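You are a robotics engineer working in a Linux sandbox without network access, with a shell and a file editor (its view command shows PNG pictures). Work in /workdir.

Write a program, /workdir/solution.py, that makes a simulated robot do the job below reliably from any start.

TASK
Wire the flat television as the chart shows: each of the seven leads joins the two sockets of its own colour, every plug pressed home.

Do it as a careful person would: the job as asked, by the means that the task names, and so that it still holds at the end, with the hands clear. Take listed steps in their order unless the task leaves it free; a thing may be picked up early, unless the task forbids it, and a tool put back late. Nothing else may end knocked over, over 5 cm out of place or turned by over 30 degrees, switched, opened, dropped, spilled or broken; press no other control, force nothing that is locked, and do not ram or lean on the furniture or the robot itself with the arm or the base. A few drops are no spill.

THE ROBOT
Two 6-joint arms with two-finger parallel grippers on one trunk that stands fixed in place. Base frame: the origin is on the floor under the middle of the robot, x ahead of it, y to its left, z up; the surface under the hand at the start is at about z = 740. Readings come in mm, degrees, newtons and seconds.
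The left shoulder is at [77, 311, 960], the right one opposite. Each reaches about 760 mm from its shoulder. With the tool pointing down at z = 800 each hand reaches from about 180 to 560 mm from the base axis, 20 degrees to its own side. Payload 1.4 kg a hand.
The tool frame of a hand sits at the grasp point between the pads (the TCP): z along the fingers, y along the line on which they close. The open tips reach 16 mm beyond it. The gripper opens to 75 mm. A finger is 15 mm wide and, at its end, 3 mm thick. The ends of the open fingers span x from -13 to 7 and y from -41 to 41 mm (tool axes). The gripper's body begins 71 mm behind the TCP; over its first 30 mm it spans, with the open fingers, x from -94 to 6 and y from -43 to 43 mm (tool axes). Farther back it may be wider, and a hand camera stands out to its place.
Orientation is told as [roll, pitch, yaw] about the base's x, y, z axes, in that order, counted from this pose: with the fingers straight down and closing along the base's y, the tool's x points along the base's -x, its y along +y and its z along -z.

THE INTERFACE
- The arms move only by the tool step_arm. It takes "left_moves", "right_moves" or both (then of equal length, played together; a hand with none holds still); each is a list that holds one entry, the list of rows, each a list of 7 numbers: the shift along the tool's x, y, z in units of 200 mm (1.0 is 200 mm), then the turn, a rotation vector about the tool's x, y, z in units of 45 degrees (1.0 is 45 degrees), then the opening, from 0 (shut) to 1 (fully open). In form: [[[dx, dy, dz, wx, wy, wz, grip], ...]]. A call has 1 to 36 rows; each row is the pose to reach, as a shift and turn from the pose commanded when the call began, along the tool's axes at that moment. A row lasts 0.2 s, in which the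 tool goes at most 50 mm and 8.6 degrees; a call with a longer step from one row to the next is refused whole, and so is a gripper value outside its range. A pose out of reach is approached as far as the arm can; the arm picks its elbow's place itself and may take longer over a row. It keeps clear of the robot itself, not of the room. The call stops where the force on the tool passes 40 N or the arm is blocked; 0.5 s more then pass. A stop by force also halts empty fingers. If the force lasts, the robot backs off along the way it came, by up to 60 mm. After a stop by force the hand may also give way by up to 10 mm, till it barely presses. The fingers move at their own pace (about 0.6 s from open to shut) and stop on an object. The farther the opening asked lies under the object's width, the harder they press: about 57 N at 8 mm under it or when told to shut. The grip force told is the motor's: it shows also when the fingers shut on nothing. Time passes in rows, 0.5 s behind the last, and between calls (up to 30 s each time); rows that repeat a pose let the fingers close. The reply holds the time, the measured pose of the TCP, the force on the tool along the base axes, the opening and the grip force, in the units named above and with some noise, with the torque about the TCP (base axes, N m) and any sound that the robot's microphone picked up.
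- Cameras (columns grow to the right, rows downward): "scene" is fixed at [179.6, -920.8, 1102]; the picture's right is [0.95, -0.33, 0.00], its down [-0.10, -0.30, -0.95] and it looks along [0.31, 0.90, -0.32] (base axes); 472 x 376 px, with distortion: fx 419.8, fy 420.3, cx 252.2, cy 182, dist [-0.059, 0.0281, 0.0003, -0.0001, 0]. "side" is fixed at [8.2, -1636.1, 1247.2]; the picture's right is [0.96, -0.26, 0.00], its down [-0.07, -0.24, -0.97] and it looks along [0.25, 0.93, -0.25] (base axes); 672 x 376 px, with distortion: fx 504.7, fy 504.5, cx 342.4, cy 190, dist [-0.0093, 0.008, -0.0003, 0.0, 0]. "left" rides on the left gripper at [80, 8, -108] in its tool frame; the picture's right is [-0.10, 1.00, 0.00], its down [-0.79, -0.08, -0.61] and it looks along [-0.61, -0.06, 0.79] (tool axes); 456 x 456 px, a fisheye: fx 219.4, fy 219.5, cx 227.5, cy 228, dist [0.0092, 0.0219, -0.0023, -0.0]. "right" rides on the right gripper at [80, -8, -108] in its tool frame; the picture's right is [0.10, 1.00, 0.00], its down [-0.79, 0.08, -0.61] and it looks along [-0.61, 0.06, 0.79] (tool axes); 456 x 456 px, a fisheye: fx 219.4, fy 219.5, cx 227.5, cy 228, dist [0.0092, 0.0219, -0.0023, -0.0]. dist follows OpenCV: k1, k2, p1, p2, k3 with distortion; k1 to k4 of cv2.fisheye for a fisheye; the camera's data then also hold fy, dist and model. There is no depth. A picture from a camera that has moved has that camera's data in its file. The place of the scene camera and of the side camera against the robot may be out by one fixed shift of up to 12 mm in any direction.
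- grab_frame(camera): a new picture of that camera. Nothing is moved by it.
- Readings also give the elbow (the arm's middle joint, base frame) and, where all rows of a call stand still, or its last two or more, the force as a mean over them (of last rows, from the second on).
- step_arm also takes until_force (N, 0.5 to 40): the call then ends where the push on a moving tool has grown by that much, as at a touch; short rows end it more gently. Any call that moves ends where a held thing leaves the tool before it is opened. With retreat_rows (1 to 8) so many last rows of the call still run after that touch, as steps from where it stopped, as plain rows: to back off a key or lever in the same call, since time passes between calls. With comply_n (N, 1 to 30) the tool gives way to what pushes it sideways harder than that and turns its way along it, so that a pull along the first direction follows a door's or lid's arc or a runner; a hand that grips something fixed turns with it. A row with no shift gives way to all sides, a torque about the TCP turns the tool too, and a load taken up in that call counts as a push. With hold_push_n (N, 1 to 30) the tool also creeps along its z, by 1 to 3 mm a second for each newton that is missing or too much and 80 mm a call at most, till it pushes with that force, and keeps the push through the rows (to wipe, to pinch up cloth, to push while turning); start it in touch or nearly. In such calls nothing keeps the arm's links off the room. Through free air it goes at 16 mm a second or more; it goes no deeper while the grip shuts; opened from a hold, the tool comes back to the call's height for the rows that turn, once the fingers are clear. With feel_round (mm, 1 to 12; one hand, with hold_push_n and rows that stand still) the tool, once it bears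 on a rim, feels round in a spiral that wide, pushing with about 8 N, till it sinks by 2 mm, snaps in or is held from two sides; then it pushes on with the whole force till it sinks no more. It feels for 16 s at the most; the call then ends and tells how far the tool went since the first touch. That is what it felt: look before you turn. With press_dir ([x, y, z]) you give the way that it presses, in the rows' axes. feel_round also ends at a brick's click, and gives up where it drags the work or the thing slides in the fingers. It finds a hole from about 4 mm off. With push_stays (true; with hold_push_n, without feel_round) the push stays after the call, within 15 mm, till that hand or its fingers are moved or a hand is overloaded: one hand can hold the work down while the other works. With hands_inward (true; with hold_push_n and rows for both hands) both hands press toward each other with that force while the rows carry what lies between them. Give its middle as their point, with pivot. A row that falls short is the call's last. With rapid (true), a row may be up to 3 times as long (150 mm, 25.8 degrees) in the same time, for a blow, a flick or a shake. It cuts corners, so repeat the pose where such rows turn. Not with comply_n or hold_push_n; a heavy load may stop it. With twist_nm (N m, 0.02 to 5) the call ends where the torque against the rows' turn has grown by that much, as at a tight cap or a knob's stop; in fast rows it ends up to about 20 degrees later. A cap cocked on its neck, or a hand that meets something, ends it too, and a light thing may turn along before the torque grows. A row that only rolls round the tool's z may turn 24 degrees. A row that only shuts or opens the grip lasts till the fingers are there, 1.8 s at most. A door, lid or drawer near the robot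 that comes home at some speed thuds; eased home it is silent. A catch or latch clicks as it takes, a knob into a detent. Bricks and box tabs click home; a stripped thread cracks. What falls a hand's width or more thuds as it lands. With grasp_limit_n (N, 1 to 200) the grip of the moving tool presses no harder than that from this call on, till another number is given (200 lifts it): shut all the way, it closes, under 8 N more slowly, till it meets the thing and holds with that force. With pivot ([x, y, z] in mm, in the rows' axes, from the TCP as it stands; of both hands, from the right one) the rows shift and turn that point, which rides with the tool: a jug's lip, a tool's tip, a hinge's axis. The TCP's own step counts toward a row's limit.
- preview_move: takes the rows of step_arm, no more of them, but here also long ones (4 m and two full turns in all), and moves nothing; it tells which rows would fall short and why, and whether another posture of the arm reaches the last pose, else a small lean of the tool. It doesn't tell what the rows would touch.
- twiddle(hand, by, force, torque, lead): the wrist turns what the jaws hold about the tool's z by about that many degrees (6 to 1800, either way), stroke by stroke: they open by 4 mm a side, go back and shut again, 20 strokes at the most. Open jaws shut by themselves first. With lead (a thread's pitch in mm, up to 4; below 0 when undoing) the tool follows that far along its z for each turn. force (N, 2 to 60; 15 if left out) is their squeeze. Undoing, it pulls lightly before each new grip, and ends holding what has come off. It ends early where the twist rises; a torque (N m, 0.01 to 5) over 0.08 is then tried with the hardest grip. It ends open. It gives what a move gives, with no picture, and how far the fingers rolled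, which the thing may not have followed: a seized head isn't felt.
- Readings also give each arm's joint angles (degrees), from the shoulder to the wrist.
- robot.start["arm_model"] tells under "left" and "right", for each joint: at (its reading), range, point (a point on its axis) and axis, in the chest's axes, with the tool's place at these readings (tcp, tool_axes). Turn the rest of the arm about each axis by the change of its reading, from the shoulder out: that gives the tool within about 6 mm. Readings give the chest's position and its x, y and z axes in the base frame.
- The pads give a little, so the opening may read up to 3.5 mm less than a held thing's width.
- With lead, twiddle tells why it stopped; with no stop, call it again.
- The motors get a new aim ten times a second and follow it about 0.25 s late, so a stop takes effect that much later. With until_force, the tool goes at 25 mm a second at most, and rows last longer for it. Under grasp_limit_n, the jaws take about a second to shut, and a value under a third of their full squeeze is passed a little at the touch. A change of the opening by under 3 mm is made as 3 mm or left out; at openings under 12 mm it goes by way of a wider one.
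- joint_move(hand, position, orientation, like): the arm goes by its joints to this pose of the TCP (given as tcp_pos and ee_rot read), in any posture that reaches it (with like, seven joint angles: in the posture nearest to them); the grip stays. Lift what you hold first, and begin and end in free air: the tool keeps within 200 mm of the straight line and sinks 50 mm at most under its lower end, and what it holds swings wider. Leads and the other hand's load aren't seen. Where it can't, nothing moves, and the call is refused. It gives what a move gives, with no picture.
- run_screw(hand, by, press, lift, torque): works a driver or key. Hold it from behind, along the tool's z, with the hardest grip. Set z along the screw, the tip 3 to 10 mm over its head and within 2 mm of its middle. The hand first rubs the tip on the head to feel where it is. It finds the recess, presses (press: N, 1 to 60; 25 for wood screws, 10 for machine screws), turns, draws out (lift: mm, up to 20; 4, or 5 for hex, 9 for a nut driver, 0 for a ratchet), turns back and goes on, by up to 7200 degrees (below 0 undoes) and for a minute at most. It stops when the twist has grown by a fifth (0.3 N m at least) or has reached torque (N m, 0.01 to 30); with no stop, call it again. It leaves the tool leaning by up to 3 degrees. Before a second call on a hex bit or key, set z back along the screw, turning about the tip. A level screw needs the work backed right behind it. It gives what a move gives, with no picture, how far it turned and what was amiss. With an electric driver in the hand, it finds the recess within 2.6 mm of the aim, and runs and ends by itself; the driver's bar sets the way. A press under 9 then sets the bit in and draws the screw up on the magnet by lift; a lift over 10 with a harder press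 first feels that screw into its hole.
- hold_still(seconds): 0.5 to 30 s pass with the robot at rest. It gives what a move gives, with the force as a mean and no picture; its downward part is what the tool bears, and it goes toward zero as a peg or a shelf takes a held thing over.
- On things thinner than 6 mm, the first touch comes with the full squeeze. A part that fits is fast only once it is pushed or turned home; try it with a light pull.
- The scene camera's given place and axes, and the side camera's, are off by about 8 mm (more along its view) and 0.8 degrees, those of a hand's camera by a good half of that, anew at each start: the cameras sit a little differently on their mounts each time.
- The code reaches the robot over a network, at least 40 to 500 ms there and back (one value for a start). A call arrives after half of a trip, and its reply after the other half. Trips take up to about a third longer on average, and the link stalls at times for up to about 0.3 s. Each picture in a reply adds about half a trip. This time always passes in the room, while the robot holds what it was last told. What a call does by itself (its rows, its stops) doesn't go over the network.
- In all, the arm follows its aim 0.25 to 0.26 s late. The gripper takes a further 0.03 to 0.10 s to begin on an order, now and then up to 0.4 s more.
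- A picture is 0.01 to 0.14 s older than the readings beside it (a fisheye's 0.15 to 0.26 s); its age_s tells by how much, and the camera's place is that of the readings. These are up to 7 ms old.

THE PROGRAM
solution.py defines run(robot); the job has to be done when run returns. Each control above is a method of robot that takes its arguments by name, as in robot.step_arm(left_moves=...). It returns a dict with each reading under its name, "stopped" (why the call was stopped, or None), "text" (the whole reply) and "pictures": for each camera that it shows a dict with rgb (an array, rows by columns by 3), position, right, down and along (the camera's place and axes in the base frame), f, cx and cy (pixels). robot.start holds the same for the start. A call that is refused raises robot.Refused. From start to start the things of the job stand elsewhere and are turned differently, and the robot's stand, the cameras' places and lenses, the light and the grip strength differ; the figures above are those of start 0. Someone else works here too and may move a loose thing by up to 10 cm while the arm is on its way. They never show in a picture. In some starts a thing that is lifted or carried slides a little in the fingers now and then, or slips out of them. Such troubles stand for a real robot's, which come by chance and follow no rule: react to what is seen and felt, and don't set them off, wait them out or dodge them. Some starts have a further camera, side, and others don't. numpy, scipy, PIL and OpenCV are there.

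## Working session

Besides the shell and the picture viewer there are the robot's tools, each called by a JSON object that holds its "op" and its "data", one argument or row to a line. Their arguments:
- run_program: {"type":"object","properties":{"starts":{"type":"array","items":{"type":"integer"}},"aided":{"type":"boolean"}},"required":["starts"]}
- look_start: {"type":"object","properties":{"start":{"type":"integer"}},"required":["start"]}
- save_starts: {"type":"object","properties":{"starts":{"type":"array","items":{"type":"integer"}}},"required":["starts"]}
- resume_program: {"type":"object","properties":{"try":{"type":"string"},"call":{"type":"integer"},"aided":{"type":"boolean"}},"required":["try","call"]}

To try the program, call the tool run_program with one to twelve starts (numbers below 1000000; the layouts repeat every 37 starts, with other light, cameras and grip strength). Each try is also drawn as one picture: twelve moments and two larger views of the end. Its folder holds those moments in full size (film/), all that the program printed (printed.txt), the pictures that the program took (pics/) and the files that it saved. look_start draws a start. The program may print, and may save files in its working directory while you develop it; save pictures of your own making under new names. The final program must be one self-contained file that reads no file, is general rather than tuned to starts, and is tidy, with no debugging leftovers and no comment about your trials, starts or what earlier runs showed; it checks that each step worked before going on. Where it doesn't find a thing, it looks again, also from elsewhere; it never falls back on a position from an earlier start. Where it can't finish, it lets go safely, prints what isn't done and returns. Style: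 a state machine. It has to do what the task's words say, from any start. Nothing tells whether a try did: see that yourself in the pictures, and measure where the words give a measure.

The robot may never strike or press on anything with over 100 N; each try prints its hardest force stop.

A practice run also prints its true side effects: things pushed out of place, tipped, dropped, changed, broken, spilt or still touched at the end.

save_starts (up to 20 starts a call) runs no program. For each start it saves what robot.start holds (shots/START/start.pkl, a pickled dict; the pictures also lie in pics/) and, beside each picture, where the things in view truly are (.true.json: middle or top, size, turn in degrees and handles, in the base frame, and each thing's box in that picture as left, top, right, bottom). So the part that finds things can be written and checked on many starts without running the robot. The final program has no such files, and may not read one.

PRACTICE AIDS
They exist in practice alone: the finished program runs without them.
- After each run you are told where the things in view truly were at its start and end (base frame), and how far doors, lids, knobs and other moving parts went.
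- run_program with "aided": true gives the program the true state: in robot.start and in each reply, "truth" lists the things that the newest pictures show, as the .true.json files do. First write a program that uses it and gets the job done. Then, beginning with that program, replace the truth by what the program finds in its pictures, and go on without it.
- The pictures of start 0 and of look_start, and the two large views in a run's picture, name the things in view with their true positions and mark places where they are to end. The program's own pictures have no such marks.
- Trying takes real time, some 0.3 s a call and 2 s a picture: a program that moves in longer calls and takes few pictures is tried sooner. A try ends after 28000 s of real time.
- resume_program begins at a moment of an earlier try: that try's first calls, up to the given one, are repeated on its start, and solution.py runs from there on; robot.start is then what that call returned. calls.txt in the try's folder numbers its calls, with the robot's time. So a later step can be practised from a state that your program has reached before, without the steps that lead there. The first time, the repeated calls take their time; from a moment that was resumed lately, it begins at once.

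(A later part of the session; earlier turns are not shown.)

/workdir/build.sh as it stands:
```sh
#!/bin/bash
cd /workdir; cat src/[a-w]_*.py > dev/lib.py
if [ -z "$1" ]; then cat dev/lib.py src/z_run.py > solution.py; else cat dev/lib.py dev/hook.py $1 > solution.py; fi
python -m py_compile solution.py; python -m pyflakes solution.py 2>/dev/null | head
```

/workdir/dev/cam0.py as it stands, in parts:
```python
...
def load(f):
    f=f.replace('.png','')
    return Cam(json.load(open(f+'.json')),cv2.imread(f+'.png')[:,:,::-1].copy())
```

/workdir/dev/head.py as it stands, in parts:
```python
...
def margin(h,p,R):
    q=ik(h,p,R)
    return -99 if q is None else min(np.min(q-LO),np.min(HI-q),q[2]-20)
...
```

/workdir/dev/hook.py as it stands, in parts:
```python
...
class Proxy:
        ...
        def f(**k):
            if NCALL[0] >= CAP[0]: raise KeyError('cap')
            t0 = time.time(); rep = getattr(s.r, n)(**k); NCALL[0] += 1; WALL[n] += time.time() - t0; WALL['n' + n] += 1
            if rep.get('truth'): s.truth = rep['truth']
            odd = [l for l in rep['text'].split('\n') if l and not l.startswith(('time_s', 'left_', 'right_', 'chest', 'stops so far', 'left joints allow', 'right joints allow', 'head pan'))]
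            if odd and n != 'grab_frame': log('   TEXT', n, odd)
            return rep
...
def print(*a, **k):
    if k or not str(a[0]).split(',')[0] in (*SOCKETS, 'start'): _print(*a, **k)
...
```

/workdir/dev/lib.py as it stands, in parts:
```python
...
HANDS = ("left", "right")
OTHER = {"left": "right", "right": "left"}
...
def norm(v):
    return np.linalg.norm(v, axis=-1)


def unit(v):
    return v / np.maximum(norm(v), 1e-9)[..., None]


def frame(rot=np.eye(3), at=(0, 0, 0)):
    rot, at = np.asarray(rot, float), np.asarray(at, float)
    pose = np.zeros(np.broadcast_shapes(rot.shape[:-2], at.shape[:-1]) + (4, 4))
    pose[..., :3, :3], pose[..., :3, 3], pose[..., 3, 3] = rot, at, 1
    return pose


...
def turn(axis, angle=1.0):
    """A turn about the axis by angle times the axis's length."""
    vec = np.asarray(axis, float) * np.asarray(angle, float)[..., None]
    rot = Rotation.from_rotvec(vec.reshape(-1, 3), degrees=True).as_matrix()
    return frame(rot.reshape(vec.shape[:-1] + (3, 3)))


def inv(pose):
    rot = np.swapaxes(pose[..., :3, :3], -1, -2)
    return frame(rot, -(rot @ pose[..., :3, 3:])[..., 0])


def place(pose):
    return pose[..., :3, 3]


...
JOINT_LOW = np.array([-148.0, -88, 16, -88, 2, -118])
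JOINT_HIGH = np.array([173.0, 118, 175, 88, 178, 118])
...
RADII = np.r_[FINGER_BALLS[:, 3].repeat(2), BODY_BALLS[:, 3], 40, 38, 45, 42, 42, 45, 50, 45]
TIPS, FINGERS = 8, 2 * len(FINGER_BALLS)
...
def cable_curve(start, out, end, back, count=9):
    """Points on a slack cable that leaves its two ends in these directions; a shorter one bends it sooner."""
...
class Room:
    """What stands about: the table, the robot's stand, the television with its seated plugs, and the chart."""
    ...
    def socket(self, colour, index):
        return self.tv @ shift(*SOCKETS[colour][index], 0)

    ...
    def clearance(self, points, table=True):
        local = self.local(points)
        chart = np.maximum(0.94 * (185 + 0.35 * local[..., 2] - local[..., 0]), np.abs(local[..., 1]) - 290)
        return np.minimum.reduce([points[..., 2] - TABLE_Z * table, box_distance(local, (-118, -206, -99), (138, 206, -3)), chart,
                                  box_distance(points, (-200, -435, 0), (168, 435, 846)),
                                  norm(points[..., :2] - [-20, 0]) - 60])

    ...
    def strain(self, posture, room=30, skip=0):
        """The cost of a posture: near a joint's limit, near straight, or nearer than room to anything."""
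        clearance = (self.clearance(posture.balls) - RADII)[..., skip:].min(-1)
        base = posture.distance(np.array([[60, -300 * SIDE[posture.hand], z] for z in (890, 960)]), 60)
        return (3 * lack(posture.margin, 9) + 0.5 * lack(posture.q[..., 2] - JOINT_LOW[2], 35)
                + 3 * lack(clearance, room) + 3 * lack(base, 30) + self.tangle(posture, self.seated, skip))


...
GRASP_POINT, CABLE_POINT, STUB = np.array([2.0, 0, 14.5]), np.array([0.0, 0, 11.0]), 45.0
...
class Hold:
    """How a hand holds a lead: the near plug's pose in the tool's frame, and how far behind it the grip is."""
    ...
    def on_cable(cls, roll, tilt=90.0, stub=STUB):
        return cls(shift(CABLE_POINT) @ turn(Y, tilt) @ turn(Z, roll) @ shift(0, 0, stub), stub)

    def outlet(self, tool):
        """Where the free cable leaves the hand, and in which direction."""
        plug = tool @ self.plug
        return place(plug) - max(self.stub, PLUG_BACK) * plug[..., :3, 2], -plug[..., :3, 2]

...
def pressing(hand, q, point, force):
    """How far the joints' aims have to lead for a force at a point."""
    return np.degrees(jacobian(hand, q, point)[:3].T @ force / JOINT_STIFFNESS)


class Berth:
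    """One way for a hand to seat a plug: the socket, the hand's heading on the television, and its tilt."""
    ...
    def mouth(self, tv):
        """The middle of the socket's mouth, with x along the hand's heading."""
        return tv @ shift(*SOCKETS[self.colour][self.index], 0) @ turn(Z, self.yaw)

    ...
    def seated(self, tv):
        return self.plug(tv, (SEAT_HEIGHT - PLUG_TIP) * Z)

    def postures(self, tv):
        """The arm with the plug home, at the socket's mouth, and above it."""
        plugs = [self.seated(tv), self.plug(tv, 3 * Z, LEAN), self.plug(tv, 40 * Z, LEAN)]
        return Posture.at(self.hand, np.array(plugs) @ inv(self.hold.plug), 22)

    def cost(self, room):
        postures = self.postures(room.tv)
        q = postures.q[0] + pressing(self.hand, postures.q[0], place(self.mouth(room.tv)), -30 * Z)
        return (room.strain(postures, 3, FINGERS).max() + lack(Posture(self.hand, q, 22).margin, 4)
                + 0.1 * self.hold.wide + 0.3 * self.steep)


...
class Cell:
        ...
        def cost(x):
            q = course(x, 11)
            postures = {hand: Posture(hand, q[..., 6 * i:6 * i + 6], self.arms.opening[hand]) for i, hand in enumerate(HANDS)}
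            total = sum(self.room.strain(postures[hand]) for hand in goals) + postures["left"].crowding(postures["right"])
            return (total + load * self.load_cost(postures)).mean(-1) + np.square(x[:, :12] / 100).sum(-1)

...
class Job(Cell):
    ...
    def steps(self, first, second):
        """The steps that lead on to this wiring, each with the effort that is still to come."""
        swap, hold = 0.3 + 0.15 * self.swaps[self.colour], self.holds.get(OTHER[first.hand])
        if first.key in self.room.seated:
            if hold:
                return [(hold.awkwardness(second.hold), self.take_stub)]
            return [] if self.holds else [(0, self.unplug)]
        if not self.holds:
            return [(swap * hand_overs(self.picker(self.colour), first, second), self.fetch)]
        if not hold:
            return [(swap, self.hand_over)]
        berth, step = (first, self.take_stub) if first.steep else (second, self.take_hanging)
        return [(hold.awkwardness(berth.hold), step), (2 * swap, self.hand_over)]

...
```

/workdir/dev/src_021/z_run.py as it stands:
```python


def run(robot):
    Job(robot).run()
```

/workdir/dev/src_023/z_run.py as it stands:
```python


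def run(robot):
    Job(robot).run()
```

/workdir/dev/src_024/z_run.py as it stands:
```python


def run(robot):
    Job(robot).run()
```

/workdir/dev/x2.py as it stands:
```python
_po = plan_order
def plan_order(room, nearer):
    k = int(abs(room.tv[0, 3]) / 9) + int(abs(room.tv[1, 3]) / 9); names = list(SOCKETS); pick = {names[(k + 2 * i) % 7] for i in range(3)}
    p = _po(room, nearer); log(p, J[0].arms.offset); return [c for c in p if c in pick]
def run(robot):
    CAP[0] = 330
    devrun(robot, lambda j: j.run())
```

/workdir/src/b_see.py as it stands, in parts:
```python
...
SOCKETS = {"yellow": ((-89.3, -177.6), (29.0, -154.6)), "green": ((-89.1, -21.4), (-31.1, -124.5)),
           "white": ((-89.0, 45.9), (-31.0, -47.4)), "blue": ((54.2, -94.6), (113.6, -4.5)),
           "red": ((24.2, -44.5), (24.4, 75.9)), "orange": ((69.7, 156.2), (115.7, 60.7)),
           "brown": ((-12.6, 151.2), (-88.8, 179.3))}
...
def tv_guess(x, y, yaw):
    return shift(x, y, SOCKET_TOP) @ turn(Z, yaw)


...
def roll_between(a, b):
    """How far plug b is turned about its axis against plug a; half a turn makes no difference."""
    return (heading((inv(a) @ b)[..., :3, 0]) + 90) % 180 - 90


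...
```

```bash
cd /workdir; ./build.sh dev/x2.py; cd dev; cat u.py | head -20; cat > feas.py <<'E'
from u import *
T=pickle.load(open('tvs.pkl','rb'))
r=Room()
print('per colour: same-hand narrow flat / same-hand any / two-hand narrow flat')
for k,(x,y,a) in T.items():
    r.tv=tv_guess(x,y,a); row=[]
    for c in SOCKETS:
        C={(h,i,yaw,t):Berth(h,c,i,yaw,t).cost(r) for h in HANDS for i in (0,1) for yaw in (-90,0,90) for t in (52,39)}
        def b(h,i,yaws,ts): return min(C[h,i,yaw,t] for yaw in yaws for t in ts)
        n=min(max(b(h,0,(-90,90),(52,)),b(h,1,(-90,90),(52,))) for h in HANDS)
        an=min(max(b(h,0,(-90,0,90),(52,39)),b(h,1,(-90,0,90),(52,39))) for h in HANDS)
        tw=min(max(b(h,0,(-90,90),(52,)),b(OTHER[h],1,(-90,90),(52,))) for h in HANDS)
        row.append(f'{c[:3]} {min(n,9):.1f}/{min(an,9):.1f}/{min(tw,9):.1f}')
    print(k,int(x),int(y),' '.join(row))
E
python feas.py
```

```text
import sys,pickle,json,glob,os,time; sys.path.insert(0,'/workdir/dev')
from lib import *
np.set_printoptions(precision=2,suppress=True,linewidth=220)
def tool_of(r,h): return frame(Rotation.from_euler('xyz',r[h+'_ee_rot'],degrees=True).as_matrix(),r[h+'_tcp_pos'])@DOWN
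def cam_of(p):
    u,_,v=np.linalg.svd(np.array([p['right'],p['down'],p['along']],float).T); return frame(u@v,p['position'])
def start(s): return pickle.load(open(f'/workdir/shots/{s}/start.pkl','rb'))
def nominal(h):
    s=SIDE[h]; u,_,v=np.linalg.svd(np.array([[-.0975*s,.995,0],[-.787,-.077*s,-.612],[-.609,-.06*s,.791]]).T); return frame(u@v,[80,8*s,-108])
def crop(v,c,r,sc,pts=(),gain=150):
    M=np.array([[sc,0,-(c[0]-r)*sc],[0,sc,-(c[1]-r)*sc]],float); im=cv2.warpAffine(v.rgb,M,(int(2*r*sc),)*2,flags=cv2.INTER_CUBIC)
    im=np.clip(im*gain,0,255).astype(np.uint8)[:,:,::-1].copy()
    for uv,col in pts:
        for p in np.atleast_2d(uv)@M[:,:2].T+M[:,2]: cv2.circle(im,(int(p[0]*16),int(p[1]*16)),14,col,-1,cv2.LINE_AA,4)
    return im
def label(im,t):
    for i,l in enumerate(str(t).split('\n')):
        cv2.putText(im,l,(3,13+14*i),0,.45,(0,0,0),3); cv2.putText(im,l,(3,13+14*i),0,.45,(255,255,255),1)
    return im
def sheet(ims,n,f='/workdir/v/a.png'):
per colour: same-hand narrow flat / same-hand any / two-hand narrow flat
0 447 -19 yel 0.0/0.0/0.0 gre 0.0/0.0/0.0 whi 0.0/0.0/0.0 blu 0.0/0.0/9.0 red 0.0/0.0/0.0 ora 9.0/0.1/8.0 bro 0.0/0.0/0.0
1 306 53 yel 0.0/0.0/0.0 gre 0.0/0.0/0.0 whi 0.0/0.0/0.0 blu 0.0/0.0/0.0 red 0.0/0.0/0.0 ora 0.0/0.0/0.0 bro 0.0/0.0/0.0
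2 414 23 yel 0.0/0.0/0.0 gre 0.0/0.0/0.0 whi 0.0/0.0/0.0 blu 0.0/0.0/0.0 red 0.0/0.0/0.0 ora 0.0/0.0/9.0 bro 0.0/0.0/0.0
3 396 101 yel 0.0/0.0/0.0 gre 0.0/0.0/0.0 whi 0.0/0.0/0.0 blu 0.0/0.0/0.0 red 0.0/0.0/0.0 ora 0.0/0.0/9.0 bro 9.0/0.4/8.6
4 417 -1 yel 0.0/0.0/0.0 gre 0.0/0.0/0.0 whi 0.0/0.0/0.0 blu 0.0/0.0/0.0 red 0.0/0.0/0.0 ora 0.1/0.1/0.1 bro 0.0/0.0/0.0
5 399 107 yel 0.0/0.0/0.0 gre 0.0/0.0/0.0 whi 0.0/0.0/0.0 blu 0.0/0.0/0.0 red 0.0/0.0/0.0 ora 0.0/0.0/9.0 bro 9.0/0.3/9.0
6 357 38 yel 0.0/0.0/0.0 gre 0.0/0.0/0.0 whi 0.0/0.0/0.0 blu 0.0/0.0/0.0 red 0.0/0.0/0.0 ora 0.0/0.0/0.1 bro 0.0/0.0/0.0
7 402 128 yel 0.0/0.0/0.0 gre 0.0/0.0/0.0 whi 0.0/0.0/0.0 blu 0.0/0.0/0.0 red 0.0/0.0/0.0 ora 0.0/0.0/9.0 bro 9.0/0.3/9.0
8 489 50 yel 0.0/0.0/0.0 gre 0.0/0.0/0.0 whi 0.0/0.0/0.0 blu 9.0/0.1/9.0 red 0.0/0.0/0.0 ora 9.0/0.1/9.0 bro 0.0/0.0/9.0
9 489 77 yel 0.0/0.0/0.0 gre 0.0/0.0/0.0 whi 0.0/0.0/0.0 blu 9.0/0.1/9.0 red 0.0/0.0/0.0 ora 9.0/0.1/9.0 bro 2.3/0.1/9.0
10 444 26 yel 0.0/0.0/0.0 gre 0.0/0.0/0.0 whi 0.0/0.0/0.0 blu 0.1/0.1/0.1 red 0.0/0.0/0.0 ora 7.3/0.1/9.0 bro 0.0/0.0/0.0
11 474 -28 yel 0.0/0.0/0.0 gre 0.0/0.0/0.0 whi 0.0/0.0/0.0 blu 0.0/0.0/9.0 red 0.0/0.0/0.0 ora 9.0/0.1/9.0 bro 0.0/0.0/0.0
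12 468 89 yel 0.0/0.0/0.0 gre 0.0/0.0/0.0 whi 0.0/0.0/0.0 blu 0.1/0.1/0.2 red 0.0/0.0/0.0 ora 0.0/0.0/9.0 bro 0.0/0.0/9.0
13 426 137 yel 0.0/0.0/0.0 gre 0.0/0.0/0.0 whi 0.0/0.0/0.0 blu 0.0/0.0/0.0 red 0.0/0.0/0.0 ora 0.1/0.1/9.0 bro 9.0/0.3/9.0
14 399 98 yel 0.0/0.0/0.0 gre 0.0/0.0/0.0 whi 0.0/0.0/0.0 blu 0.0/0.0/0.0 red 0.0/0.0/0.0 ora 0.0/0.0/9.0 bro 4.1/0.3/0.1
15 474 26 yel 0.0/0.0/0.0 gre 0.0/0.0/0.0 whi 0.0/0.0/0.0 blu 9.0/0.1/9.0 red 0.0/0.0/0.0 ora 8.4/0.1/9.0 bro 0.0/0.0/0.0
16 399 89 yel 0.0/0.0/0.0 gre 0.0/0.0/0.0 whi 0.0/0.0/0.0 blu 0.0/0.0/0.0 red 0.0/0.0/0.0 ora 0.0/0.0/9.0 bro 0.0/0.0/0.0
17 438 -13 yel 0.0/0.0/0.0 gre 0.0/0.0/0.0 whi 0.0/0.0/0.0 blu 0.0/0.0/0.2 red 0.0/0.0/0.0 ora 0.1/0.1/9.0 bro 0.0/0.0/0.0
18 345 155 yel 0.0/0.0/0.0 gre 0.0/0.0/0.0 whi 0.0/0.0/0.0 blu 0.0/0.0/0.0 red 0.0/0.0/0.0 ora 3.6/0.1/9.0 bro 9.0/0.3/9.0
19 402 26 yel 0.0/0.0/0.0 gre 0.0/0.0/0.0 whi 0.0/0.0/0.0 blu 0.0/0.0/0.0 red 0.0/0.0/0.0 ora 0.0/0.0/0.3 bro 0.0/0.0/0.0
```

```bash
cd /workdir/dev; cat sq.py | head -30; python - <<'E'
from u import *
L=pickle.load(open('/workdir/runs/024_start0/L.pkl','rb'))
for r in L:
    if r['state']=='seat':
        print([t for t in r['truth'] if r['colour'] in t['name']]); break
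E
ls ../runs/024_start0; cat ../lg.sh
```

```text
import sys,glob,re
out={}
for d in sorted(sum((glob.glob(f'/workdir/runs/{r}_start*') for r in sys.argv[1:]),[])):
    st=None; last=None
    try: lines=open(d+'/log.txt').read().split('\n')
    except: continue
    for l in lines:
        m=re.match(r'\s*[\d.]+ #(\d+) (.*)',l)
        if not m: continue
        n=int(m[1]); s=m[2]
        if re.match(r'[A-Z_]{4,} ',s) and not s.startswith('SETBACK'): st=s.split()[0]; col=s.split()[1]
        k=re.match(r'\s*plug \w ([\d.]+) in tool \[(.*?)\] (-?\d+) (-?\d+)',s)
        if k: last=k
        k=re.match(r'\s*grip \w+ 0 gap ([\d.]+)',s)
        if k and st in('TAKE_STUB','TAKE_HANGING','HAND_OVER'):
            r=int(last[4]); p=[round(float(x)) for x in last[2].split()]
            out.setdefault(st,[]).append((abs(r),f"{d.split('/')[-1].replace('_start','_')}#{n} r{r} t{last[3]} {p} g{k[1]}".replace(', ',',')))
for st,v in out.items(): print(st,' | '.join(x[1] for x in sorted(v)))
[{'name': 'orange lead', 'centre': [572.0, -9.0, 908.0], 'corners': [[564.0, 40.0, 853.0], [548.0, -62.0, 889.0], [548.0, -62.0, 889.0], [588.0, 35.0, 882.0]], 'top_z': 944.0}, {'name': 'orange plug', 'centre': [546.0, -64.0, 874.0], 'size': [13.0, 16.0, 27.0], 'yaw': -1.0, 'tilt': 13, 'foot_top_z': [858.0, 889.0]}, {'name': 'orange plug', 'centre': [557.0, 38.0, 840.0], 'size': [13.0, 16.0, 27.0], 'yaw': -14.0, 'tilt': 27, 'foot_top_z': [823.0, 856.0]}]
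L.pkl
calls.txt
film
film.png
log.txt
pics
printed.txt
solution.py
#!/bin/bash
# lg.sh run_start from to
f=runs/${1/_/_start}/log.txt
python3 - "$f" ${2:-33} ${3:-99999} ${W:-170} <<'PY'
import sys,re
f,a,b,w=sys.argv[1],*map(int,sys.argv[2:])
for l in open(f):
    m=re.match(r'\s*[\d.]+ #(\d+) (.*)',l)
    if not m or not a<=int(m[1])<=b: continue
    s=m[2]
    s=re.sub(r"'stops so far[^']*'(, )?",'',s)
    if re.search(r'TEXT \w+ \[\]',s): continue
    s=re.sub(r' +',' ',s).replace('[ ','[').replace(' ]',']').replace(' in tool','').replace('; the commanded pose is now the measured one','')
    print(('#'+m[1]+' '+s.strip())[:w])
PY
```

```bash
cd /workdir/dev; cat > tl.py <<'E'
from u import *
for d in sorted(sum((glob.glob(f'/workdir/runs/{r}_start*') for r in sys.argv[1:]),[])):
    try: L=pickle.load(open(d+'/L.pkl','rb'))
    except: continue
    ep=None; last=None
    def flush():
        if ep and len(ep['e'])>1: print(d.split('/')[-1].replace('_start','_'),ep['n'],ep['c'][:3],ep['st'][5:9],'W' if ep['w'] else 'n',f"t{ep['t']:.0f}",'pre',ep['pre'],'|',' '.join(ep['e'][:9]))
    for r in L:
        F=[f for f in r['fits'] if f[0]=='plug']
        if not F or not r['truth']: continue
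        pose=F[-1][4]; T=[t for t in r['truth'] if t['name']==r['colour']+' plug']
        if not T: continue
        t=min(T,key=lambda t:norm(np.array(t['centre'])-place(pose)))
        if norm(np.array(t['centre'])-place(pose))>20: continue
        H=Hold(inv(r['tool'])@pose); est=np.degrees(np.arccos(abs(pose[2,2])))
        if r['gap']>25: flush(); ep=None; last=(r['state'],f"{est:.0f}/{t['tilt']}"); continue
        if r['gap']<8: continue
        if ep is None:
            if not last: continue
            ep=dict(n=r['n'],c=r['colour'],st=last[0],pre=last[1],w=H.wide,t=H.tilt,e=[])
        ds=np.arange(-40,40,.5); ax=(r['tool']@turn(Y,H.tilt+ds))[:,:3,2]; a=np.degrees(np.arccos(np.abs(ax[:,2])))
        k=np.argmin(np.abs(a-t['tilt'])+.04*np.abs(ds)); sl=abs(np.gradient(a,.5)[k])
        ep['e'].append(f"{ds[k]:+.0f}"+('' if sl>.5 and est>8 else '?'))
    flush()
E
python tl.py 024 023 | cut -c1-110
```

```text
023_2 56 red hang n t50 pre 1/2 | +2? +1 +1 +1 +2 +0 +1 +1 +1
023_6 56 blu hang n t56 pre 1/2 | +0? -2 -3 -4 -3 -4 -4 -4 -4
023_9 97 yel hang W t60 pre 8/4 | -6 -10 -10? -12? -12? -10? -10? -11? -12?
024_0 75 ora hang W t48 pre 50/49 | +14? +12 +10 +11 +11 +12 +12 +12 +12
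024_0 159 ora hang W t52 pre 37/37 | -10? +2 +2 +1 +0?
024_10 61 blu hang W t51 pre 3/2 | +0? +1 +2 +1
024_10 218 yel hang n t50 pre 3/3 | -0? -0 -0 +0 +0? -0? +0 -2? -0?
024_11 137 red hang n t52 pre 0/2 | +2? -2 -2 -2 -2 +2?
024_13 324 blu hang n t53 pre 18/18 | +0 -0 -0 -1
024_14 161 red hang n t51 pre 2/2 | -1? -0 -2 +2? -0?
024_14 188 red stub n t54 pre 11/11 | -4 +10 +13 -2?
024_3 232 red hang n t50 pre 1/2 | +3? +0 -0 +0? -1?
024_3 325 red stub W t50 pre 19/19 | +4 +4
024_5 171 yel hang n t52 pre 28/30 | -2 -2 -2 -3 -2?
024_5 307 ora hang n t50 pre 17/16 | +3? -4 -6 -4 -6 +2? +3?
024_7 214 yel hang W t51 pre 30/32 | -2 +0 -1 -1 -1 -1 -1 -1 -1
024_8 96 blu hang W t53 pre 21/22 | +2? +2 +2 +2 +2 +2 +2 +2 +2
024_8 133 blu hang W t51 pre 14/12 | -1? -2 -2 -1 -2 -2
024_8 165 blu stub W t52 pre 55/56 | +2? +4 +4 +4 +4 +4 +14
024_8 253 yel hang n t53 pre 3/3 | -0? -0 -0 -1 +0 +0 -0?
024_8 293 yel stub W t49 pre 31/31 | +7? +14 +13 +14 +14 +14? +13 +14? +14
```

```bash
cd /workdir/dev; cat > tw.py <<'E'
from u import *
for d in sorted(sum((glob.glob(f'/workdir/runs/{r}_start*') for r in sys.argv[1:]),[])):
    try: L=pickle.load(open(d+'/L.pkl','rb'))
    except: continue
    b=None; out=[]; col=None; prev=None
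    for r in L:
        if r['colour']!=col: col=r['colour']; b=None; out.append('\n  '+str(col)[:3])
        if 'berth' in r: b=r['berth']
        F=[f for f in r['fits'] if f[0]=='plug']
        if not F or r['gap']>8 or F[-1][5]<.5: continue
        pose=F[-1][4]; H=Hold(inv(r['tool'])@pose); s=norm(place(H.plug)-CABLE_POINT)
        txt=f"{r['state'][:1] if r['state']!='take_stub' else 'S'}#{r['n']} s{s:.0f} r{H.roll:.0f}"
        if b and r['state']=='take_stub':
            A=Berth(*b).seated(r['tv']); h=Hold.on_cable(0,90,s)
            c=cable_curve(place(A)+10*Z,Z,*h.outlet(r['tool']),30); t=unit(np.diff(c,axis=0))
            t=np.vstack([Z,t,r['tool'][:3,0],pose[:3,2]]); R=A[:3,:3]@turn(X,180)[:3,:3]
            for u_,v_ in zip(t[:-1],t[1:]):
                w=np.cross(u_,v_); R=turn(unit(w),np.degrees(np.arctan2(norm(w),u_@v_)))[:3,:3]@R
            txt+=f" tw{roll_between(frame(R),pose):.0f}"
        out.append(txt+',')
    s=' '.join(out)
    print(*[d.split('/')[-1].replace('_start','_')+l for l in s.split('\n') if 'S#' in l],sep='\n',end='\n' if 'S#' in s else '')
E
python tw.py 024 023 022 021| cut -c1-330
```

```text
021_6  bro f#74 s62 r-62, h#87 s42 r41, S#117 s44 r-41 tw39, S#120 s42 r8 tw-55,
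024_0  ora h#57 s43 r50, S#174 s43 r70 tw-65, 
024_10  blu f#43 s43 r-89, S#74 s42 r7 tw-16, S#79 s44 r21 tw84, S#97 s42 r53 tw24, S#114 s41 r-13 tw38, S#119 s45 r-8 tw-40, S#124 s42 r85 tw-41, S#134 s43 r18 tw-2, 
024_11  red f#124 s55 r79, S#155 s54 r-27 tw9, S#160 s55 r57 tw-9, S#165 s55 r-64 tw15, 
024_12  gre f#43 s43 r79, S#71 s42 r-23 tw-2, S#76 s43 r-43 tw-52, S#91 s42 r-50 tw81, S#107 s41 r-50 tw77, 
024_13  gre f#43 s65 r60, S#69 s63 r-35 tw50, S#85 s65 r-36 tw44, h#214 s46 r3, 
024_14  red f#146 s52 r72, S#176 s52 r-61 tw-36, 
024_3  gre f#43 s42 r-6, h#68 s47 r82, S#103 s47 r85 tw-67, S#118 s46 r-78 tw-49, S#133 s48 r-25 tw-64, S#138 s50 r-22 tw76, 
024_3  red f#219 s56 r78, S#247 s56 r-58 tw-10, S#262 s56 r64 tw8, S#267 s56 r-47 tw-48, S#272 s57 r4 tw-70, S#277 s57 r-89 tw-74, S#282 s57 r7 tw-34, S#288 s57 r3 tw-40, S#305 s57 r54 tw19, S#310 s56 r-64 tw16, S#315 s56 r-62 tw-15,
024_5  yel h#153 s48 r61, S#187 s47 r18 tw55, S#202 s48 r-13 tw-51, 
024_5  ora f#264 s38 r3, h#289 s44 r-80, S#326 s46 r-58 tw59,
024_7  yel f#43 s43 r28, h#65 s47 r11, h#121 s44 r32, f#161 s44 r3, h#181 s45 r52, S#257 s46 r38 tw69, 
024_8  blu f#43 s43 r66, h#73 s44 r38, S#150 s44 r60 tw-15, S#155 s44 r47 tw4, 
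024_8  yel f#234 s39 r26, S#276 s40 r89 tw68, S#281 s38 r65 tw32,
```

```bash
cd /workdir/dev; sed -n 9,12p ../src/b_see.py; cat > feas2.py <<'E'
from u import *
T=pickle.load(open('tvs.pkl','rb'))
r=Room()
for k in (3,5,7,13,14,16,18,9):
    x,y,a=T[k]; r.tv=tv_guess(x,y,a)
    for i in (0,1):
        row=[]
        for h,yaw in (('left',-90),('left',0),('left',90),('right',90),('right',0)):
            m=[Berth(h,'brown',i,yaw,t).postures(r.tv) for t in (55,52,48,44,39)]
            if max(p.margin[0] for p in m)>-3: row.append(f'{h[0]}{yaw}:'+'/'.join(f'{p.margin[0]:.0f}' for p in m)+f' j{np.argmin(np.minimum(m[1].q[0]-JOINT_LOW,JOINT_HIGH-m[1].q[0]))+1} c{Berth(h,"brown",i,yaw,52).cost(r):.1f}')
        print(k,i,place(r.socket('brown',i))[:2].round(),*row,sep=' | ')
E
python feas2.py
```

```text
# The outline of a finger as its camera sees it: x, distance from the pad's face, z.
FINGER = np.array([(-40.6, 1.85, -23.7), (-20.6, 0.4, -1.7), (-6.6, 0.2, 14.3), (5.9, -0.1, 14.3), (5.9, 2.7, 14.3),
                   (5.9, 5.2, 1.3), (5.9, 6.5, -7.7), (5.9, 11.3, -21.7), (5.9, 17.9, -36.7), (6, 27, -58)])
RANDOM = np.random.default_rng(0)
3 | 0 | [391. 253.] | l-90:2/6/10/13/17 j6 c0.4 | l0:11/14/17/21/26 j3 c0.1 | l90:-10/-7/-3/1/5 j6 c17.2 | r90:50/45/37/27/-4 j3 c22.2
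3 | 1 | [317. 285.] | l-90:-11/-7/-3/2/7 j6 c18.0 | l0:-6/-4/0/4/9 j3 c528.2 | l90:-12/-8/-3/1/6 j6 c20.3 | r90:57/53/46/37/21 j3 c8.6
5 | 0 | [389. 258.] | l-90:4/7/11/15/19 j6 c0.2 | l0:11/13/17/21/26 j3 c0.1 | l90:-12/-8/-4/-0/4 j6 c21.0 | r90:47/42/33/21/-8 j3 c30.5
5 | 1 | [313. 288.] | l-90:-10/-6/-1/3/8 j6 c15.3 | l0:-7/-4/-1/4/9 j3 c627.4 | l90:-14/-10/-5/-1/4 j6 c25.6 | r90:56/51/44/35/18 j3 c11.1
7 | 0 | [379. 278.] | l-90:5/8/12/16/20 j6 c0.0 | l0:8/11/14/18/23 j3 c0.1 | l90:-14/-11/-7/-3/2 j6 c29.2 | r90:36/30/17/-7/-21 j3 c62.9
7 | 1 | [301. 301.] | l-90:-9/-6/-1/4/10 j6 c13.5 | l0:-10/-7/-3/1/6 j3 c1027.2 | l90:-17/-13/-9/-4/1 j6 c37.4 | r90:50/45/37/26/-4 j3 c23.3
13 | 0 | [411. 288.] | l-90:1/4/8/12/16 j6 c0.9 | l0:15/17/21/25/30 j3 c0.1 | l90:-7/-4/1/4/9 j6 c9.3 | r90:16/-4/-14/-25/-40 j3 c135.4
13 | 1 | [334. 315.] | l-90:-12/-8/-4/1/6 j6 c20.6 | l0:-3/0/4/8/13 j3 c169.6 | l90:-7/-4/1/5/10 j6 c9.6 | r90:36/29/14/-9/-24 j3 c75.1
14 | 0 | [381. 249.] | l-90:10/13/17/21/24 j6 c0.0 | l0:10/12/16/20/25 j3 c0.1 | l90:-17/-14/-10/-6/-2 j6 c39.7 | r90:51/46/38/29/7 j3 c17.3
14 | 1 | [304. 274.] | l-90:-4/-0/5/10/15 j6 c4.1 | l0:-8/-6/-2/2/7 j3 c923.3 | l90:-20/-17/-12/-8/-3 j6 c51.7 | r90:61/57/51/43/31 j3 c0.1
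16 | 0 | [360. 236.] | l-90:26/28/32/34/38 j6 c0.0 | l0:9/11/15/18/23 j3 c0.1 | r90:51/50/44/36/24 j3 c5.6 | r0:39/34/26/16/-7 j3 c25.6
16 | 1 | [280. 250.] | l-90:12/16/21/26/27 j6 c0.0 | l0:-7/-4/-1/2/6 j3 c1381.8 | r90:57/58/61/55/46 j5 c0.0 | r0:37/33/27/20/-0 j3 c1363.7
18 | 0 | [327. 306.] | l-90:-10/-6/-1/3/8 j6 c14.3 | l0:-4/-2/2/6/11 j3 c289.4 | l90:-11/-8/-3/1/7 j6 c18.6 | r90:42/36/26/6/-16 j3 c49.7
18 | 1 | [250. 331.] | l0:-16/-14/-11/-7/-2 j3 c1425.8 | l90:-14/-9/-4/2/8 j6 c23.6 | r90:48/43/34/22/-9 j3 c32.9
9 | 0 | [490. 229.] | l-90:9/11/14/17/20 j6 c0.0 | l0:35/38/42/46/51 j3 c0.1 | l90:-4/-1/3/6/10 j6 c5.2 | r90:15/-5/-14/-25/-39 j3 c132.9
9 | 1 | [416. 263.] | l-90:-2/2/6/9/13 j6 c2.3 | l0:16/19/23/27/32 j3 c0.1 | l90:-4/-0/4/7/11 j6 c4.6 | r90:38/32/19/-6/-20 j3 c63.7
```

```bash
cd /workdir/dev; cat > feas3.py <<'E'
from u import *
T=pickle.load(open('tvs.pkl','rb'))
r=Room()
for k,i in ((3,1),(5,1),(7,1),(13,1),(18,0),(18,1),(3,0)):
    x,y,a=T[k]; r.tv=tv_guess(x,y,a)
    for t in (52,):
        b=Berth('right','brown',i,90,t); p=b.postures(r.tv); pr=pressing('right',p.q[0],place(b.mouth(r.tv)),-30*Z)
        cl=(r.clearance(p.balls)-RADII)[:,FINGERS:]
        print(k,i,'q',p.q[0].round(),'lead',pr.round(),'margins',p.margin.round(),'q3',p.q[:,2].round(),'clear',cl.min(1).round(),cl.argmin(1),r.strain(p,3,FINGERS).round(1))
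E
python feas3.py
```

```text
3 1 q [ 62.  60.  69.   2.  71. -16.] lead [ 0. 13.  8. 27.  5. -0.] margins [53.  8. -6.] q3 [69. 24. 14.] clear [ 9. 57. 93.] [10 10 10] [0.  0.4 8.6]
5 1 q [ 62.  61.  67.   3.  69. -17.] lead [ 0. 13.  8. 27.  6. -0.] margins [51. -3. -8.] q3 [67. 14. 14.] clear [ 9. 57. 93.] [10 10 10] [ 0.   5.8 11.1]
7 1 q [ 63.  64.  61.   8.  66. -20.] lead [ 0. 13.  8. 26.  7. -0.] margins [ 45. -11. -16.] q3 [61. 14. 14.] clear [ 9. 56. 91.] [10 10 10] [ 0.  15.1 23.3]
13 1 q [ 61.  72.  45.  15.  67. -19.] lead [ 0. 14.  9. 26.  7. -0.] margins [ 29. -31. -36.] q3 [45. 14. 14.] clear [ 9. 53. 86.] [10 10 10] [ 0.  59.6 75.1]
18 0 q [ 61.  68.  52.  12.  66. -20.] lead [ 0. 14.  8. 26.  7. -0.] margins [ 36. -22. -27.] q3 [52. 14. 14.] clear [ 9. 54. 88.] [10 10 10] [ 0.  37.3 49.7]
18 1 q [ 69.  65.  59.   6.  72. -14.] lead [ 0. 14.  9. 28.  5. -0.] margins [ 43. -16. -21.] q3 [59. 14. 14.] clear [ 9. 46. 64.] [10  5 17] [ 0.  23.1 32.9]
3 0 q [ 53.  64.  61.   9.  64. -22.] lead [ 0. 13.  8. 26.  7. -0.] margins [ 45. -10. -15.] q3 [61. 14. 14.] clear [ 9. 56. 91.] [10 10 10] [ 0.  14.2 22.2]
```

```bash
cd /workdir; grep -h "SETBACK" runs/02[1-4]_start*/log.txt | sed 's/.*SETBACK //' | sed 's/[0-9.]\+/N/g' | sort | uniq -c | sort -rn; grep -h "TEXT" runs/02[3-4]_start*/log.txt | sed 's/.*TEXT //' | sed 's/[0-9.]\+/N/g' | cut -c1-260 | sort | uniq -c | sort -rn | head -24; grep -h "ENTER" runs/024_start*/log.txt | sed 's/.*ENTER//' | awk '{print $5, $NF}' | sort | uniq -c
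```

```text
     50 the plug is not where it should be
     25 the grip did not close well
     18 the cable is not well between the fingers
     13 a move was stopped (stopped in row N (left hand): the arm was blocked; the commanded pose is now the measured one)
     11 the plug does not come out
     10 the plug gives way to the fingers
      8 a move was stopped (stopped in row N (right hand): the arm was blocked; the commanded pose is now the measured one)
      7 the plug has shifted in the fingers
      5 the lead is no longer there
      5 a move was stopped (stopped in row N (left hand): the force on the tool passed its limit at N N (the readings are from after the stop); the commanded pose is now the measured one)
      4 a move was stopped (stopped in row N (right hand): the arm was blocked (hand on the other arm); the commanded pose is now the measured one)
      3 the plug is out of reach
      3 the lead was not found
      3 the hands cannot meet at the plug
      3 a move was stopped (stopped in row N (right hand): the force on the tool passed its limit at N N (the readings are from after the stop) (hand on the other arm); the commanded pose is now the measured one)
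      3 a move was stopped (stopped in row N (left hand): the held thing left the tool; the commanded pose is now the measured one)
      2 the sockets cannot be made out
      2 the plug does not go in
      2 the cable was missed
      2 a move was stopped (stopped in row N (left hand): the arm was blocked (hand on the other arm); the commanded pose is now the measured one)
      2 a move was stopped (stopped in row N (left hand): the arm was blocked (arm near the other arm); the commanded pose is now the measured one)
      1 a move was stopped (stopped in row N (right hand): the force on the tool passed its limit at N N (the readings are from after the stop); the commanded pose is now the measured one)
      1 a move was stopped (stopped in row N (left hand): the arm was blocked (hand on something outside); the commanded pose is now the measured one)
    589 step_arm ['stops so far: N, the hardest at N N']
    456 step_arm ['stops so far: N']
     45 step_arm ["right hand out of reach, approached as far as the arm can: row N (row N: the arm would meet the robot's body; short by N mm and N degrees)"]
     44 hold_still ['stops so far: N, the hardest at N N']
     44 hold_still ['stops so far: N']
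     18 step_arm ['right hand out of reach, approached as far as the arm can: row N (row N: the arm would meet the other arm; short by N mm and N degrees)', 'stops so far: N, the hardest at N N']
     14 step_arm ['right hand out of reach, approached as far as the arm can: row N (row N: the arm would meet the other arm; short by N mm and N degrees)']
     10 step_arm ['stops so far: N', 'stopped in row N (left hand): the arm was blocked; the commanded pose is now the measured one']
      8 step_arm ['left hand out of reach, approached as far as the arm can: row N (row N: the arm would meet the other arm; short by N mm and N degrees)', 'stops so far: N, the hardest at N N']
      5 step_arm ['heard: snap']
      4 step_arm ['stops so far: N, the hardest at N N', 'stopped in row N (right hand): the arm was blocked (hand on the other arm); the commanded pose is now the measured one']
      4 step_arm ['stops so far: N, the hardest at N N', 'stopped in row N (left hand): the force on the tool passed its limit at N N (the readings are from after the stop); the commanded pose is now the measured one']
      4 step_arm ['heard: pop', 'stops so far: N, the hardest at N N']
      3 step_arm ['heard: snap', 'stops so far: N', 'stopped in row N (right hand): the arm was blocked; the commanded pose is now the measured one']
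      2 step_arm ['stops so far: N, the hardest at N N', 'stopped in row N (right hand): the force on the tool passed its limit at N N (the readings are from after the stop) (hand on the other arm); the commanded pose is now the measured one']
      2 step_arm ['stops so far: N, the hardest at N N', 'stopped in row N (right hand): the arm was blocked; the commanded pose is now the measured one']
      2 step_arm ['stops so far: N', 'stopped in row N (right hand): the arm was blocked; the commanded pose is now the measured one']
      2 step_arm ['stops so far: N', 'stopped in row N (left hand): the arm was blocked (hand on the other arm); the commanded pose is now the measured one']
      2 step_arm ['left hand out of reach, approached as far as the arm can: row N (row N: joint N at its end (N is at the shoulder); short by N mm and N degrees)', 'stops so far: N, the hardest at N N']
      2 step_arm ['heard: thud', 'stopped in row N (left hand): the held thing left the tool; the commanded pose is now the measured one']
      2 step_arm ['heard: snap', 'stops so far: N, the hardest at N N']
      2 step_arm ['heard: snap', 'stops so far: N', 'stopped in row N (left hand): the arm was blocked; the commanded pose is now the measured one']
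      2 step_arm ["right hand out of reach, approached as far as the arm can: row N (row N: the arm would meet the robot's body; short by N mm and N degrees)", 'stops so far: N']
      2 step_arm ["left hand out of reach, approached as far as the arm can: row N (row N: the arm would meet the robot's body; short by N mm and N degrees)", 'stops so far: N']
     20 False) False
     20 False) True
      1 True) False
      3 True) True
```

```bash
cd /workdir; for f in runs/02[3-4]_start*/log.txt; do awk -v f=$(echo $f | sed 's/runs.//;s/_start/_/;s/.log.txt//') '/ (FETCH|HAND_OVER|TAKE_HANGING|TAKE_STUB|SEAT|UNPLUG|LAY_DOWN|RECOVER) /{st=$3} /SETBACK.*(other arm|left the tool|outside)/{print f,$2,st,substr($0,index($0,"):")+3,60)}' $f; done; for f in runs/024_start*/log.txt; do awk -v f=$(echo $f | sed 's/runs.//;s/_start/_/;s/.log.txt//') '/ SEAT /{printf "\n%s %s ",f,$2} /ENTER/{printf "%s%s ",$7,substr($NF,1,1)} /PRESS/{printf "P%s ",substr($(NF-1),1,1)}' $f; done; echo; cat runs/024_start8/printed.txt | head; grep -c . runs/024_start8/calls.txt; sed -n 100,104p runs/024_start8/calls.txt | cut -c1-200
```

```text
023_9 #56 TAKE_HANGING the held thing left the tool; the commanded pose is now the 
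024_0 #138 SEAT the arm was blocked (hand on something outside); the command
024_0 #193 SEAT the arm was blocked (hand on the other arm); the commanded p
024_0 #196 SEAT the arm was blocked (hand on the other arm); the commanded p
024_11 #180 SEAT the force on the tool passed its limit at 44 N (the readings
024_11 #183 SEAT the force on the tool passed its limit at 47 N (the readings
024_13 #215 SEAT the arm was blocked (arm near the other arm); the commanded 
024_13 #216 SEAT the arm was blocked (arm near the other arm); the commanded 
024_14 #191 SEAT the arm was blocked (hand on the other arm); the commanded p
024_5 #215 SEAT the arm was blocked (hand on the other arm); the commanded p
024_5 #218 SEAT the force on the tool passed its limit at 40 N (the readings
024_7 #83 HAND_OVER the held thing left the tool; the commanded pose is now the 
024_7 #274 SEAT the arm was blocked (hand on the other arm); the commanded p
024_7 #277 SEAT the arm was blocked (hand on the other arm); the commanded p

024_0 #75 
024_0 #86 0,F 0,F 0,F 0,F 
024_0 #159 0,T 
024_0 #192 
024_0 #195 
024_1 #56 90,F 90,T PF 90,T PF 90,F 90,T PF 90,T PF 90,F 90,F 
024_1 #176 90,F 90,F 90,T PF 90,F 90,F 90,F 90,T PF 90,F 
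024_10 #61 
024_10 #218 90,T PF 90,T PF 90,T PF 
024_10 #272 
024_11 #137 -90,T 
024_11 #179 
024_11 #182 
024_12 #56 90,T PT 
024_13 #56 90,T 
024_13 #214 
024_13 #215 
024_13 #324 
024_14 #161 -90,T PT 
024_14 #190 
024_14 #193 
024_14 #330 
024_3 #88 -90,T PT 
024_3 #150 -90,T PF -90,T PF -90,T PF -90,F PT 
024_3 #232 -90,T PT 
024_3 #327 
024_5 #171 -90,T 
024_5 #214 
024_5 #217 
024_5 #307 -90,T PT 
024_7 #214 0,F 0,F 0,T 
024_7 #273 
024_7 #276 
024_8 #96 
024_8 #105 
024_8 #133 
024_8 #167 
024_8 #182 
024_8 #253 90,T 
024_8 #295 0,F 0,F 0,F 0,F 
KeyError('cap')
seated 2 cpu 83
330
100 203.7 s grab_frame
101 207.1 s step_arm
102 207.2 s grab_frame
103 210.5 s step_arm
104 216.2 s step_arm
```

```bash
cd /workdir; W=130 ./lg.sh 024_10 218 252 | grep -v " plug [lr] "; W=130 ./lg.sh 024_3 150 200 | grep "tip\|ENTER\|PRESS\|TEXT"
```

```text
#218 SEAT yellow [('right', ('yellow', 1), 90, False), ('right', ('yellow', 0), 0, True)] {'left': (40, 90, 17), 'right': (0, 50, 
#218 opt 6 0.0 [471.4 -56.1 910.3 -73.6 53.3 -1.9] 0.1
#220 tip [-4. -0.7 42.5] h 40.2 rot [-12. 13.9 -0.1] true [-4. 2.1 45.5] 178.0 18
#222 tip [-1.7 -6.9 11.2] h 10.2 rot [-12.5 13.9 0.4] true [-1.2 -4.1 14.9] 179.0 18
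#224 tip [-2.9 -2.7 8.4] h 6.6 rot [-11.8 13.9 2.] true [-2.4 -0.3 11.6] -180.0 18
#226 push [-0.5 5.4 -13.] F [-4.5 -4.8 13.7]
#227 tip [1.4 -0. -0.5] h -0.1 rot [-1. 0.1 -0.7] true [-1.4 -0.6 2.8] 177.0 1
#227 ENTER ('right', ('yellow', 1), 90, False) [-3.2 -2.6 0.5] (14.0, 12.0) True
#228 push [-0.3 1.4 -22.] F [-3.6 -0.8 24.9]
#229 push [-0.4 1.4 -27.] F [-1.7 -0.1 28.5]
#230 push [-0.4 1.4 -27.] F [-1.2 -4.5 25.6]
#231 push [-0.4 1.4 -31.] F [-5. 0.9 31.6]
#232 push [-0.5 1.4 -35.] F [2. -0.5 34.8]
#233 push [-0. -0. -1.] F [-3.1 2.2 2.8]
#234 tip [0.6 -0.1 -2.8] h -2.6 rot [2. 0.1 -1.2] true [0.3 2.1 -0.5] 176.0 2
#234 PRESS ('yellow', 1) 90 False False
#237 tip [-1.2 -2.8 9.3] h 8.5 rot [-12.3 17.2 2.] true [-1.2 -0.1 13.] -179.0 21
#239 push [-0.5 5.4 -13.] F [-3.3 -4. 12.]
#240 tip [0.4 0. -1.4] h -1.3 rot [-0.8 0.8 -0.7] true [-1.2 -0.3 2.4] 176.0 1
#240 ENTER ('right', ('yellow', 1), 90, False) [-3.2 -2.2 0.5] (17.0, 12.0) True
#241 push [-0.2 1.4 -22.] F [-3.6 -0.7 24.6]
#242 push [-0.3 1.4 -27.] F [-0.9 -1.1 27.7]
#243 push [-0.3 1.4 -27.] F [1.5 -3.3 27.9]
#244 push [-0.4 1.3 -31.] F [-3.8 0.6 31.6]
#245 push [-0.4 1.3 -35.] F [2.5 -0.5 35.3]
#246 push [-0. -0. -1.] F [-3. 0.5 2.9]
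#247 tip [0.6 -0.1 -2.3] h -2.1 rot [1.1 1.4 -1.] true [0.1 2.4 -0.8] 176.0 2
#247 PRESS ('yellow', 1) 90 False False
#250 tip [2.5 -1.3 9.1] h 10.5 rot [11.7 15.9 -1.] true [2.4 1. 12.] 174.0 19
#252 tip [0.3 1. 9.3] h 9.5 rot [11.5 16.8 -2.4] true [1. 2.7 12.] 173.0 20
#152 tip [-1.7 4. 37.5] h 36.2 rot [13.5 13.7 -0.8]
#154 tip [0.3 1.7 7.6] h 7.8 rot [12.3 13.8 -0.6]
#156 tip [-3. 2.8 7.] h 4.7 rot [12.1 13.8 -2.1]
#159 tip [2.3 -0.5 -1.7] h -0.8 rot [0.7 -0.9 0.3]
#159 ENTER ('left', ('green', 0), -90, True) [-3.2 2.6 0.5] (14.0, -12.0) True
#166 tip [2.2 -0.5 -2.] h -1.1 rot [-0.2 -0.5 0.8]
#166 PRESS ('green', 0) -90 False False
#169 tip [-2. 1.7 5.] h 3.2 rot [12.1 16.8 -2.3]
#172 tip [2.4 -0.6 -1.8] h -0.8 rot [-0. 0. -0.]
#172 ENTER ('left', ('green', 0), -90, True) [-3.2 2.2 0.5] (17.0, -12.0) True
#179 tip [2.1 -0.6 -2.2] h -1.3 rot [-0.1 -0.6 0.8]
#179 PRESS ('green', 0) -90 False False
#182 tip [-0.5 -1.1 5.6] h 5.2 rot [-10.8 17. 1.4]
#185 tip [2.2 -0.6 -2.1] h -1.1 rot [-1.6 -0.2 0.4]
#185 ENTER ('left', ('green', 0), -90, True) [-0.7 -2.6 0.5] (17.0, 12.0) True
#192 tip [1.1 -0.4 -2.5] h -2.1 rot [0.2 -0.1 0.5]
#192 PRESS ('green', 0) -90 False False
#195 tip [-6.5 0.4 -0.2] h -6.6 rot [9. 20.3 1.1]
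#197 tip [-6.4 0.6 0.4] h -6.2 rot [9.4 21.5 0.]
#199 tip [4.3 10.6 17.1] h 21.2 rot [15.5 20.2 -4.7]
```

```bash
cd /workdir; W=130 ./lg.sh 024_10 61 72 | grep -v " plug [lr] "; for f in runs/02[1-4]_start*/log.txt; do grep -A1 "heard: snap" $f | grep -o "push.*\|SETBACK" | awk -v f=$(echo $f | sed 's/runs.//;s/_start/_/;s/.log.txt//') '{printf "%s %s; ", f, $0}' | tr -s ' ' ; done | cut -c1-1200; grep "tv" runs/024_start10/log.txt | tail -2
```

```text
#61 SEAT blue [('right', ('blue', 1), 0, False), ('right', ('blue', 0), 90, False)] {'left': (43, 90, -89), 'right': (0, 51, -1)}
#61 opt 6 0.01 [588.5 106.5 894.6 -81. 64.3 -7.8] 0.1
#63 tip [-5.1 9.6 49.5] h 46.9 rot [12.5 13.8 0.] true [-14.2 15.7 50.7] -3.0 19
#65 tip [0.3 4. 18.5] h 18.7 rot [12.3 13.3 -1.9] true [-9.1 9.1 19.7] -5.0 19
#67 tip [-1.5 2.2 9.8] h 9.0 rot [12.6 13.7 -1.5] true [-11.2 8.2 11.1] -4.0 19
#69 TEXT step_arm ['heard: snap', 'stopped in row 22 (right hand): the arm was blocked']
#69 SETBACK a move was stopped (stopped in row 22 (right hand): the arm was blocked)
#69 RECOVER blue {'left': (43, 90, -89), 'right': (0, 51, 0)}
#70 grip right 26 gap 26.3 z [560.8 8.8 802.3]
#71 TAKE_STUB blue [('right', ('blue', 1), 0, False), ('right', ('blue', 0), 90, False)] {'left': (43, 90, -89)}
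#71 opt 6 0.01 [504.5 -33.4 901.9 -95.5 81.2 -16.1] 0.5
021_6 push [ -0.5 3.3 -19.9] F [ 1.3 -2.1 18.3] fk [ 1.4 5.9 -12.4]; 023_9 push [ 4. -0.2 -11. ] F [-0.3 4.3 11.8] fk ; 024_0 SETBACK; 024_10 SETBACK; 024_11 SETBACK; 024_12 push [ -0.5 1.2 -22. ] F [-2.5 -3.8 22. ]; 024_13 SETBACK; 024_14 push [ -0.2 -1.6 -22. ] F [-0.8 3.8 23.6]; 024_3 push [ -0.3 -1.5 -22. ] F [-2.3 4.2 23.7]; 024_3 push [ -1.6 -5.3 -13. ] F [ 0.8 4.3 15.1]; 024_3 push [ -0.4 -1.4 -22. ] F [-0.9 1.5 21.2]; 024_5 SETBACK; 024_5 push [ -0.2 -1.2 -22. ] F [-3. 3.1 21.3]; 024_7 SETBACK; 024_8 SETBACK; 024_8 SETBACK; 
  55.0 #24    tv 0.89 [453.1  31.3 780.    0.5  -0.3  -5.4]
  59.8 #26    tv 0.9 [456.   27.8 780.7   0.4  -0.3  -6.1]
```

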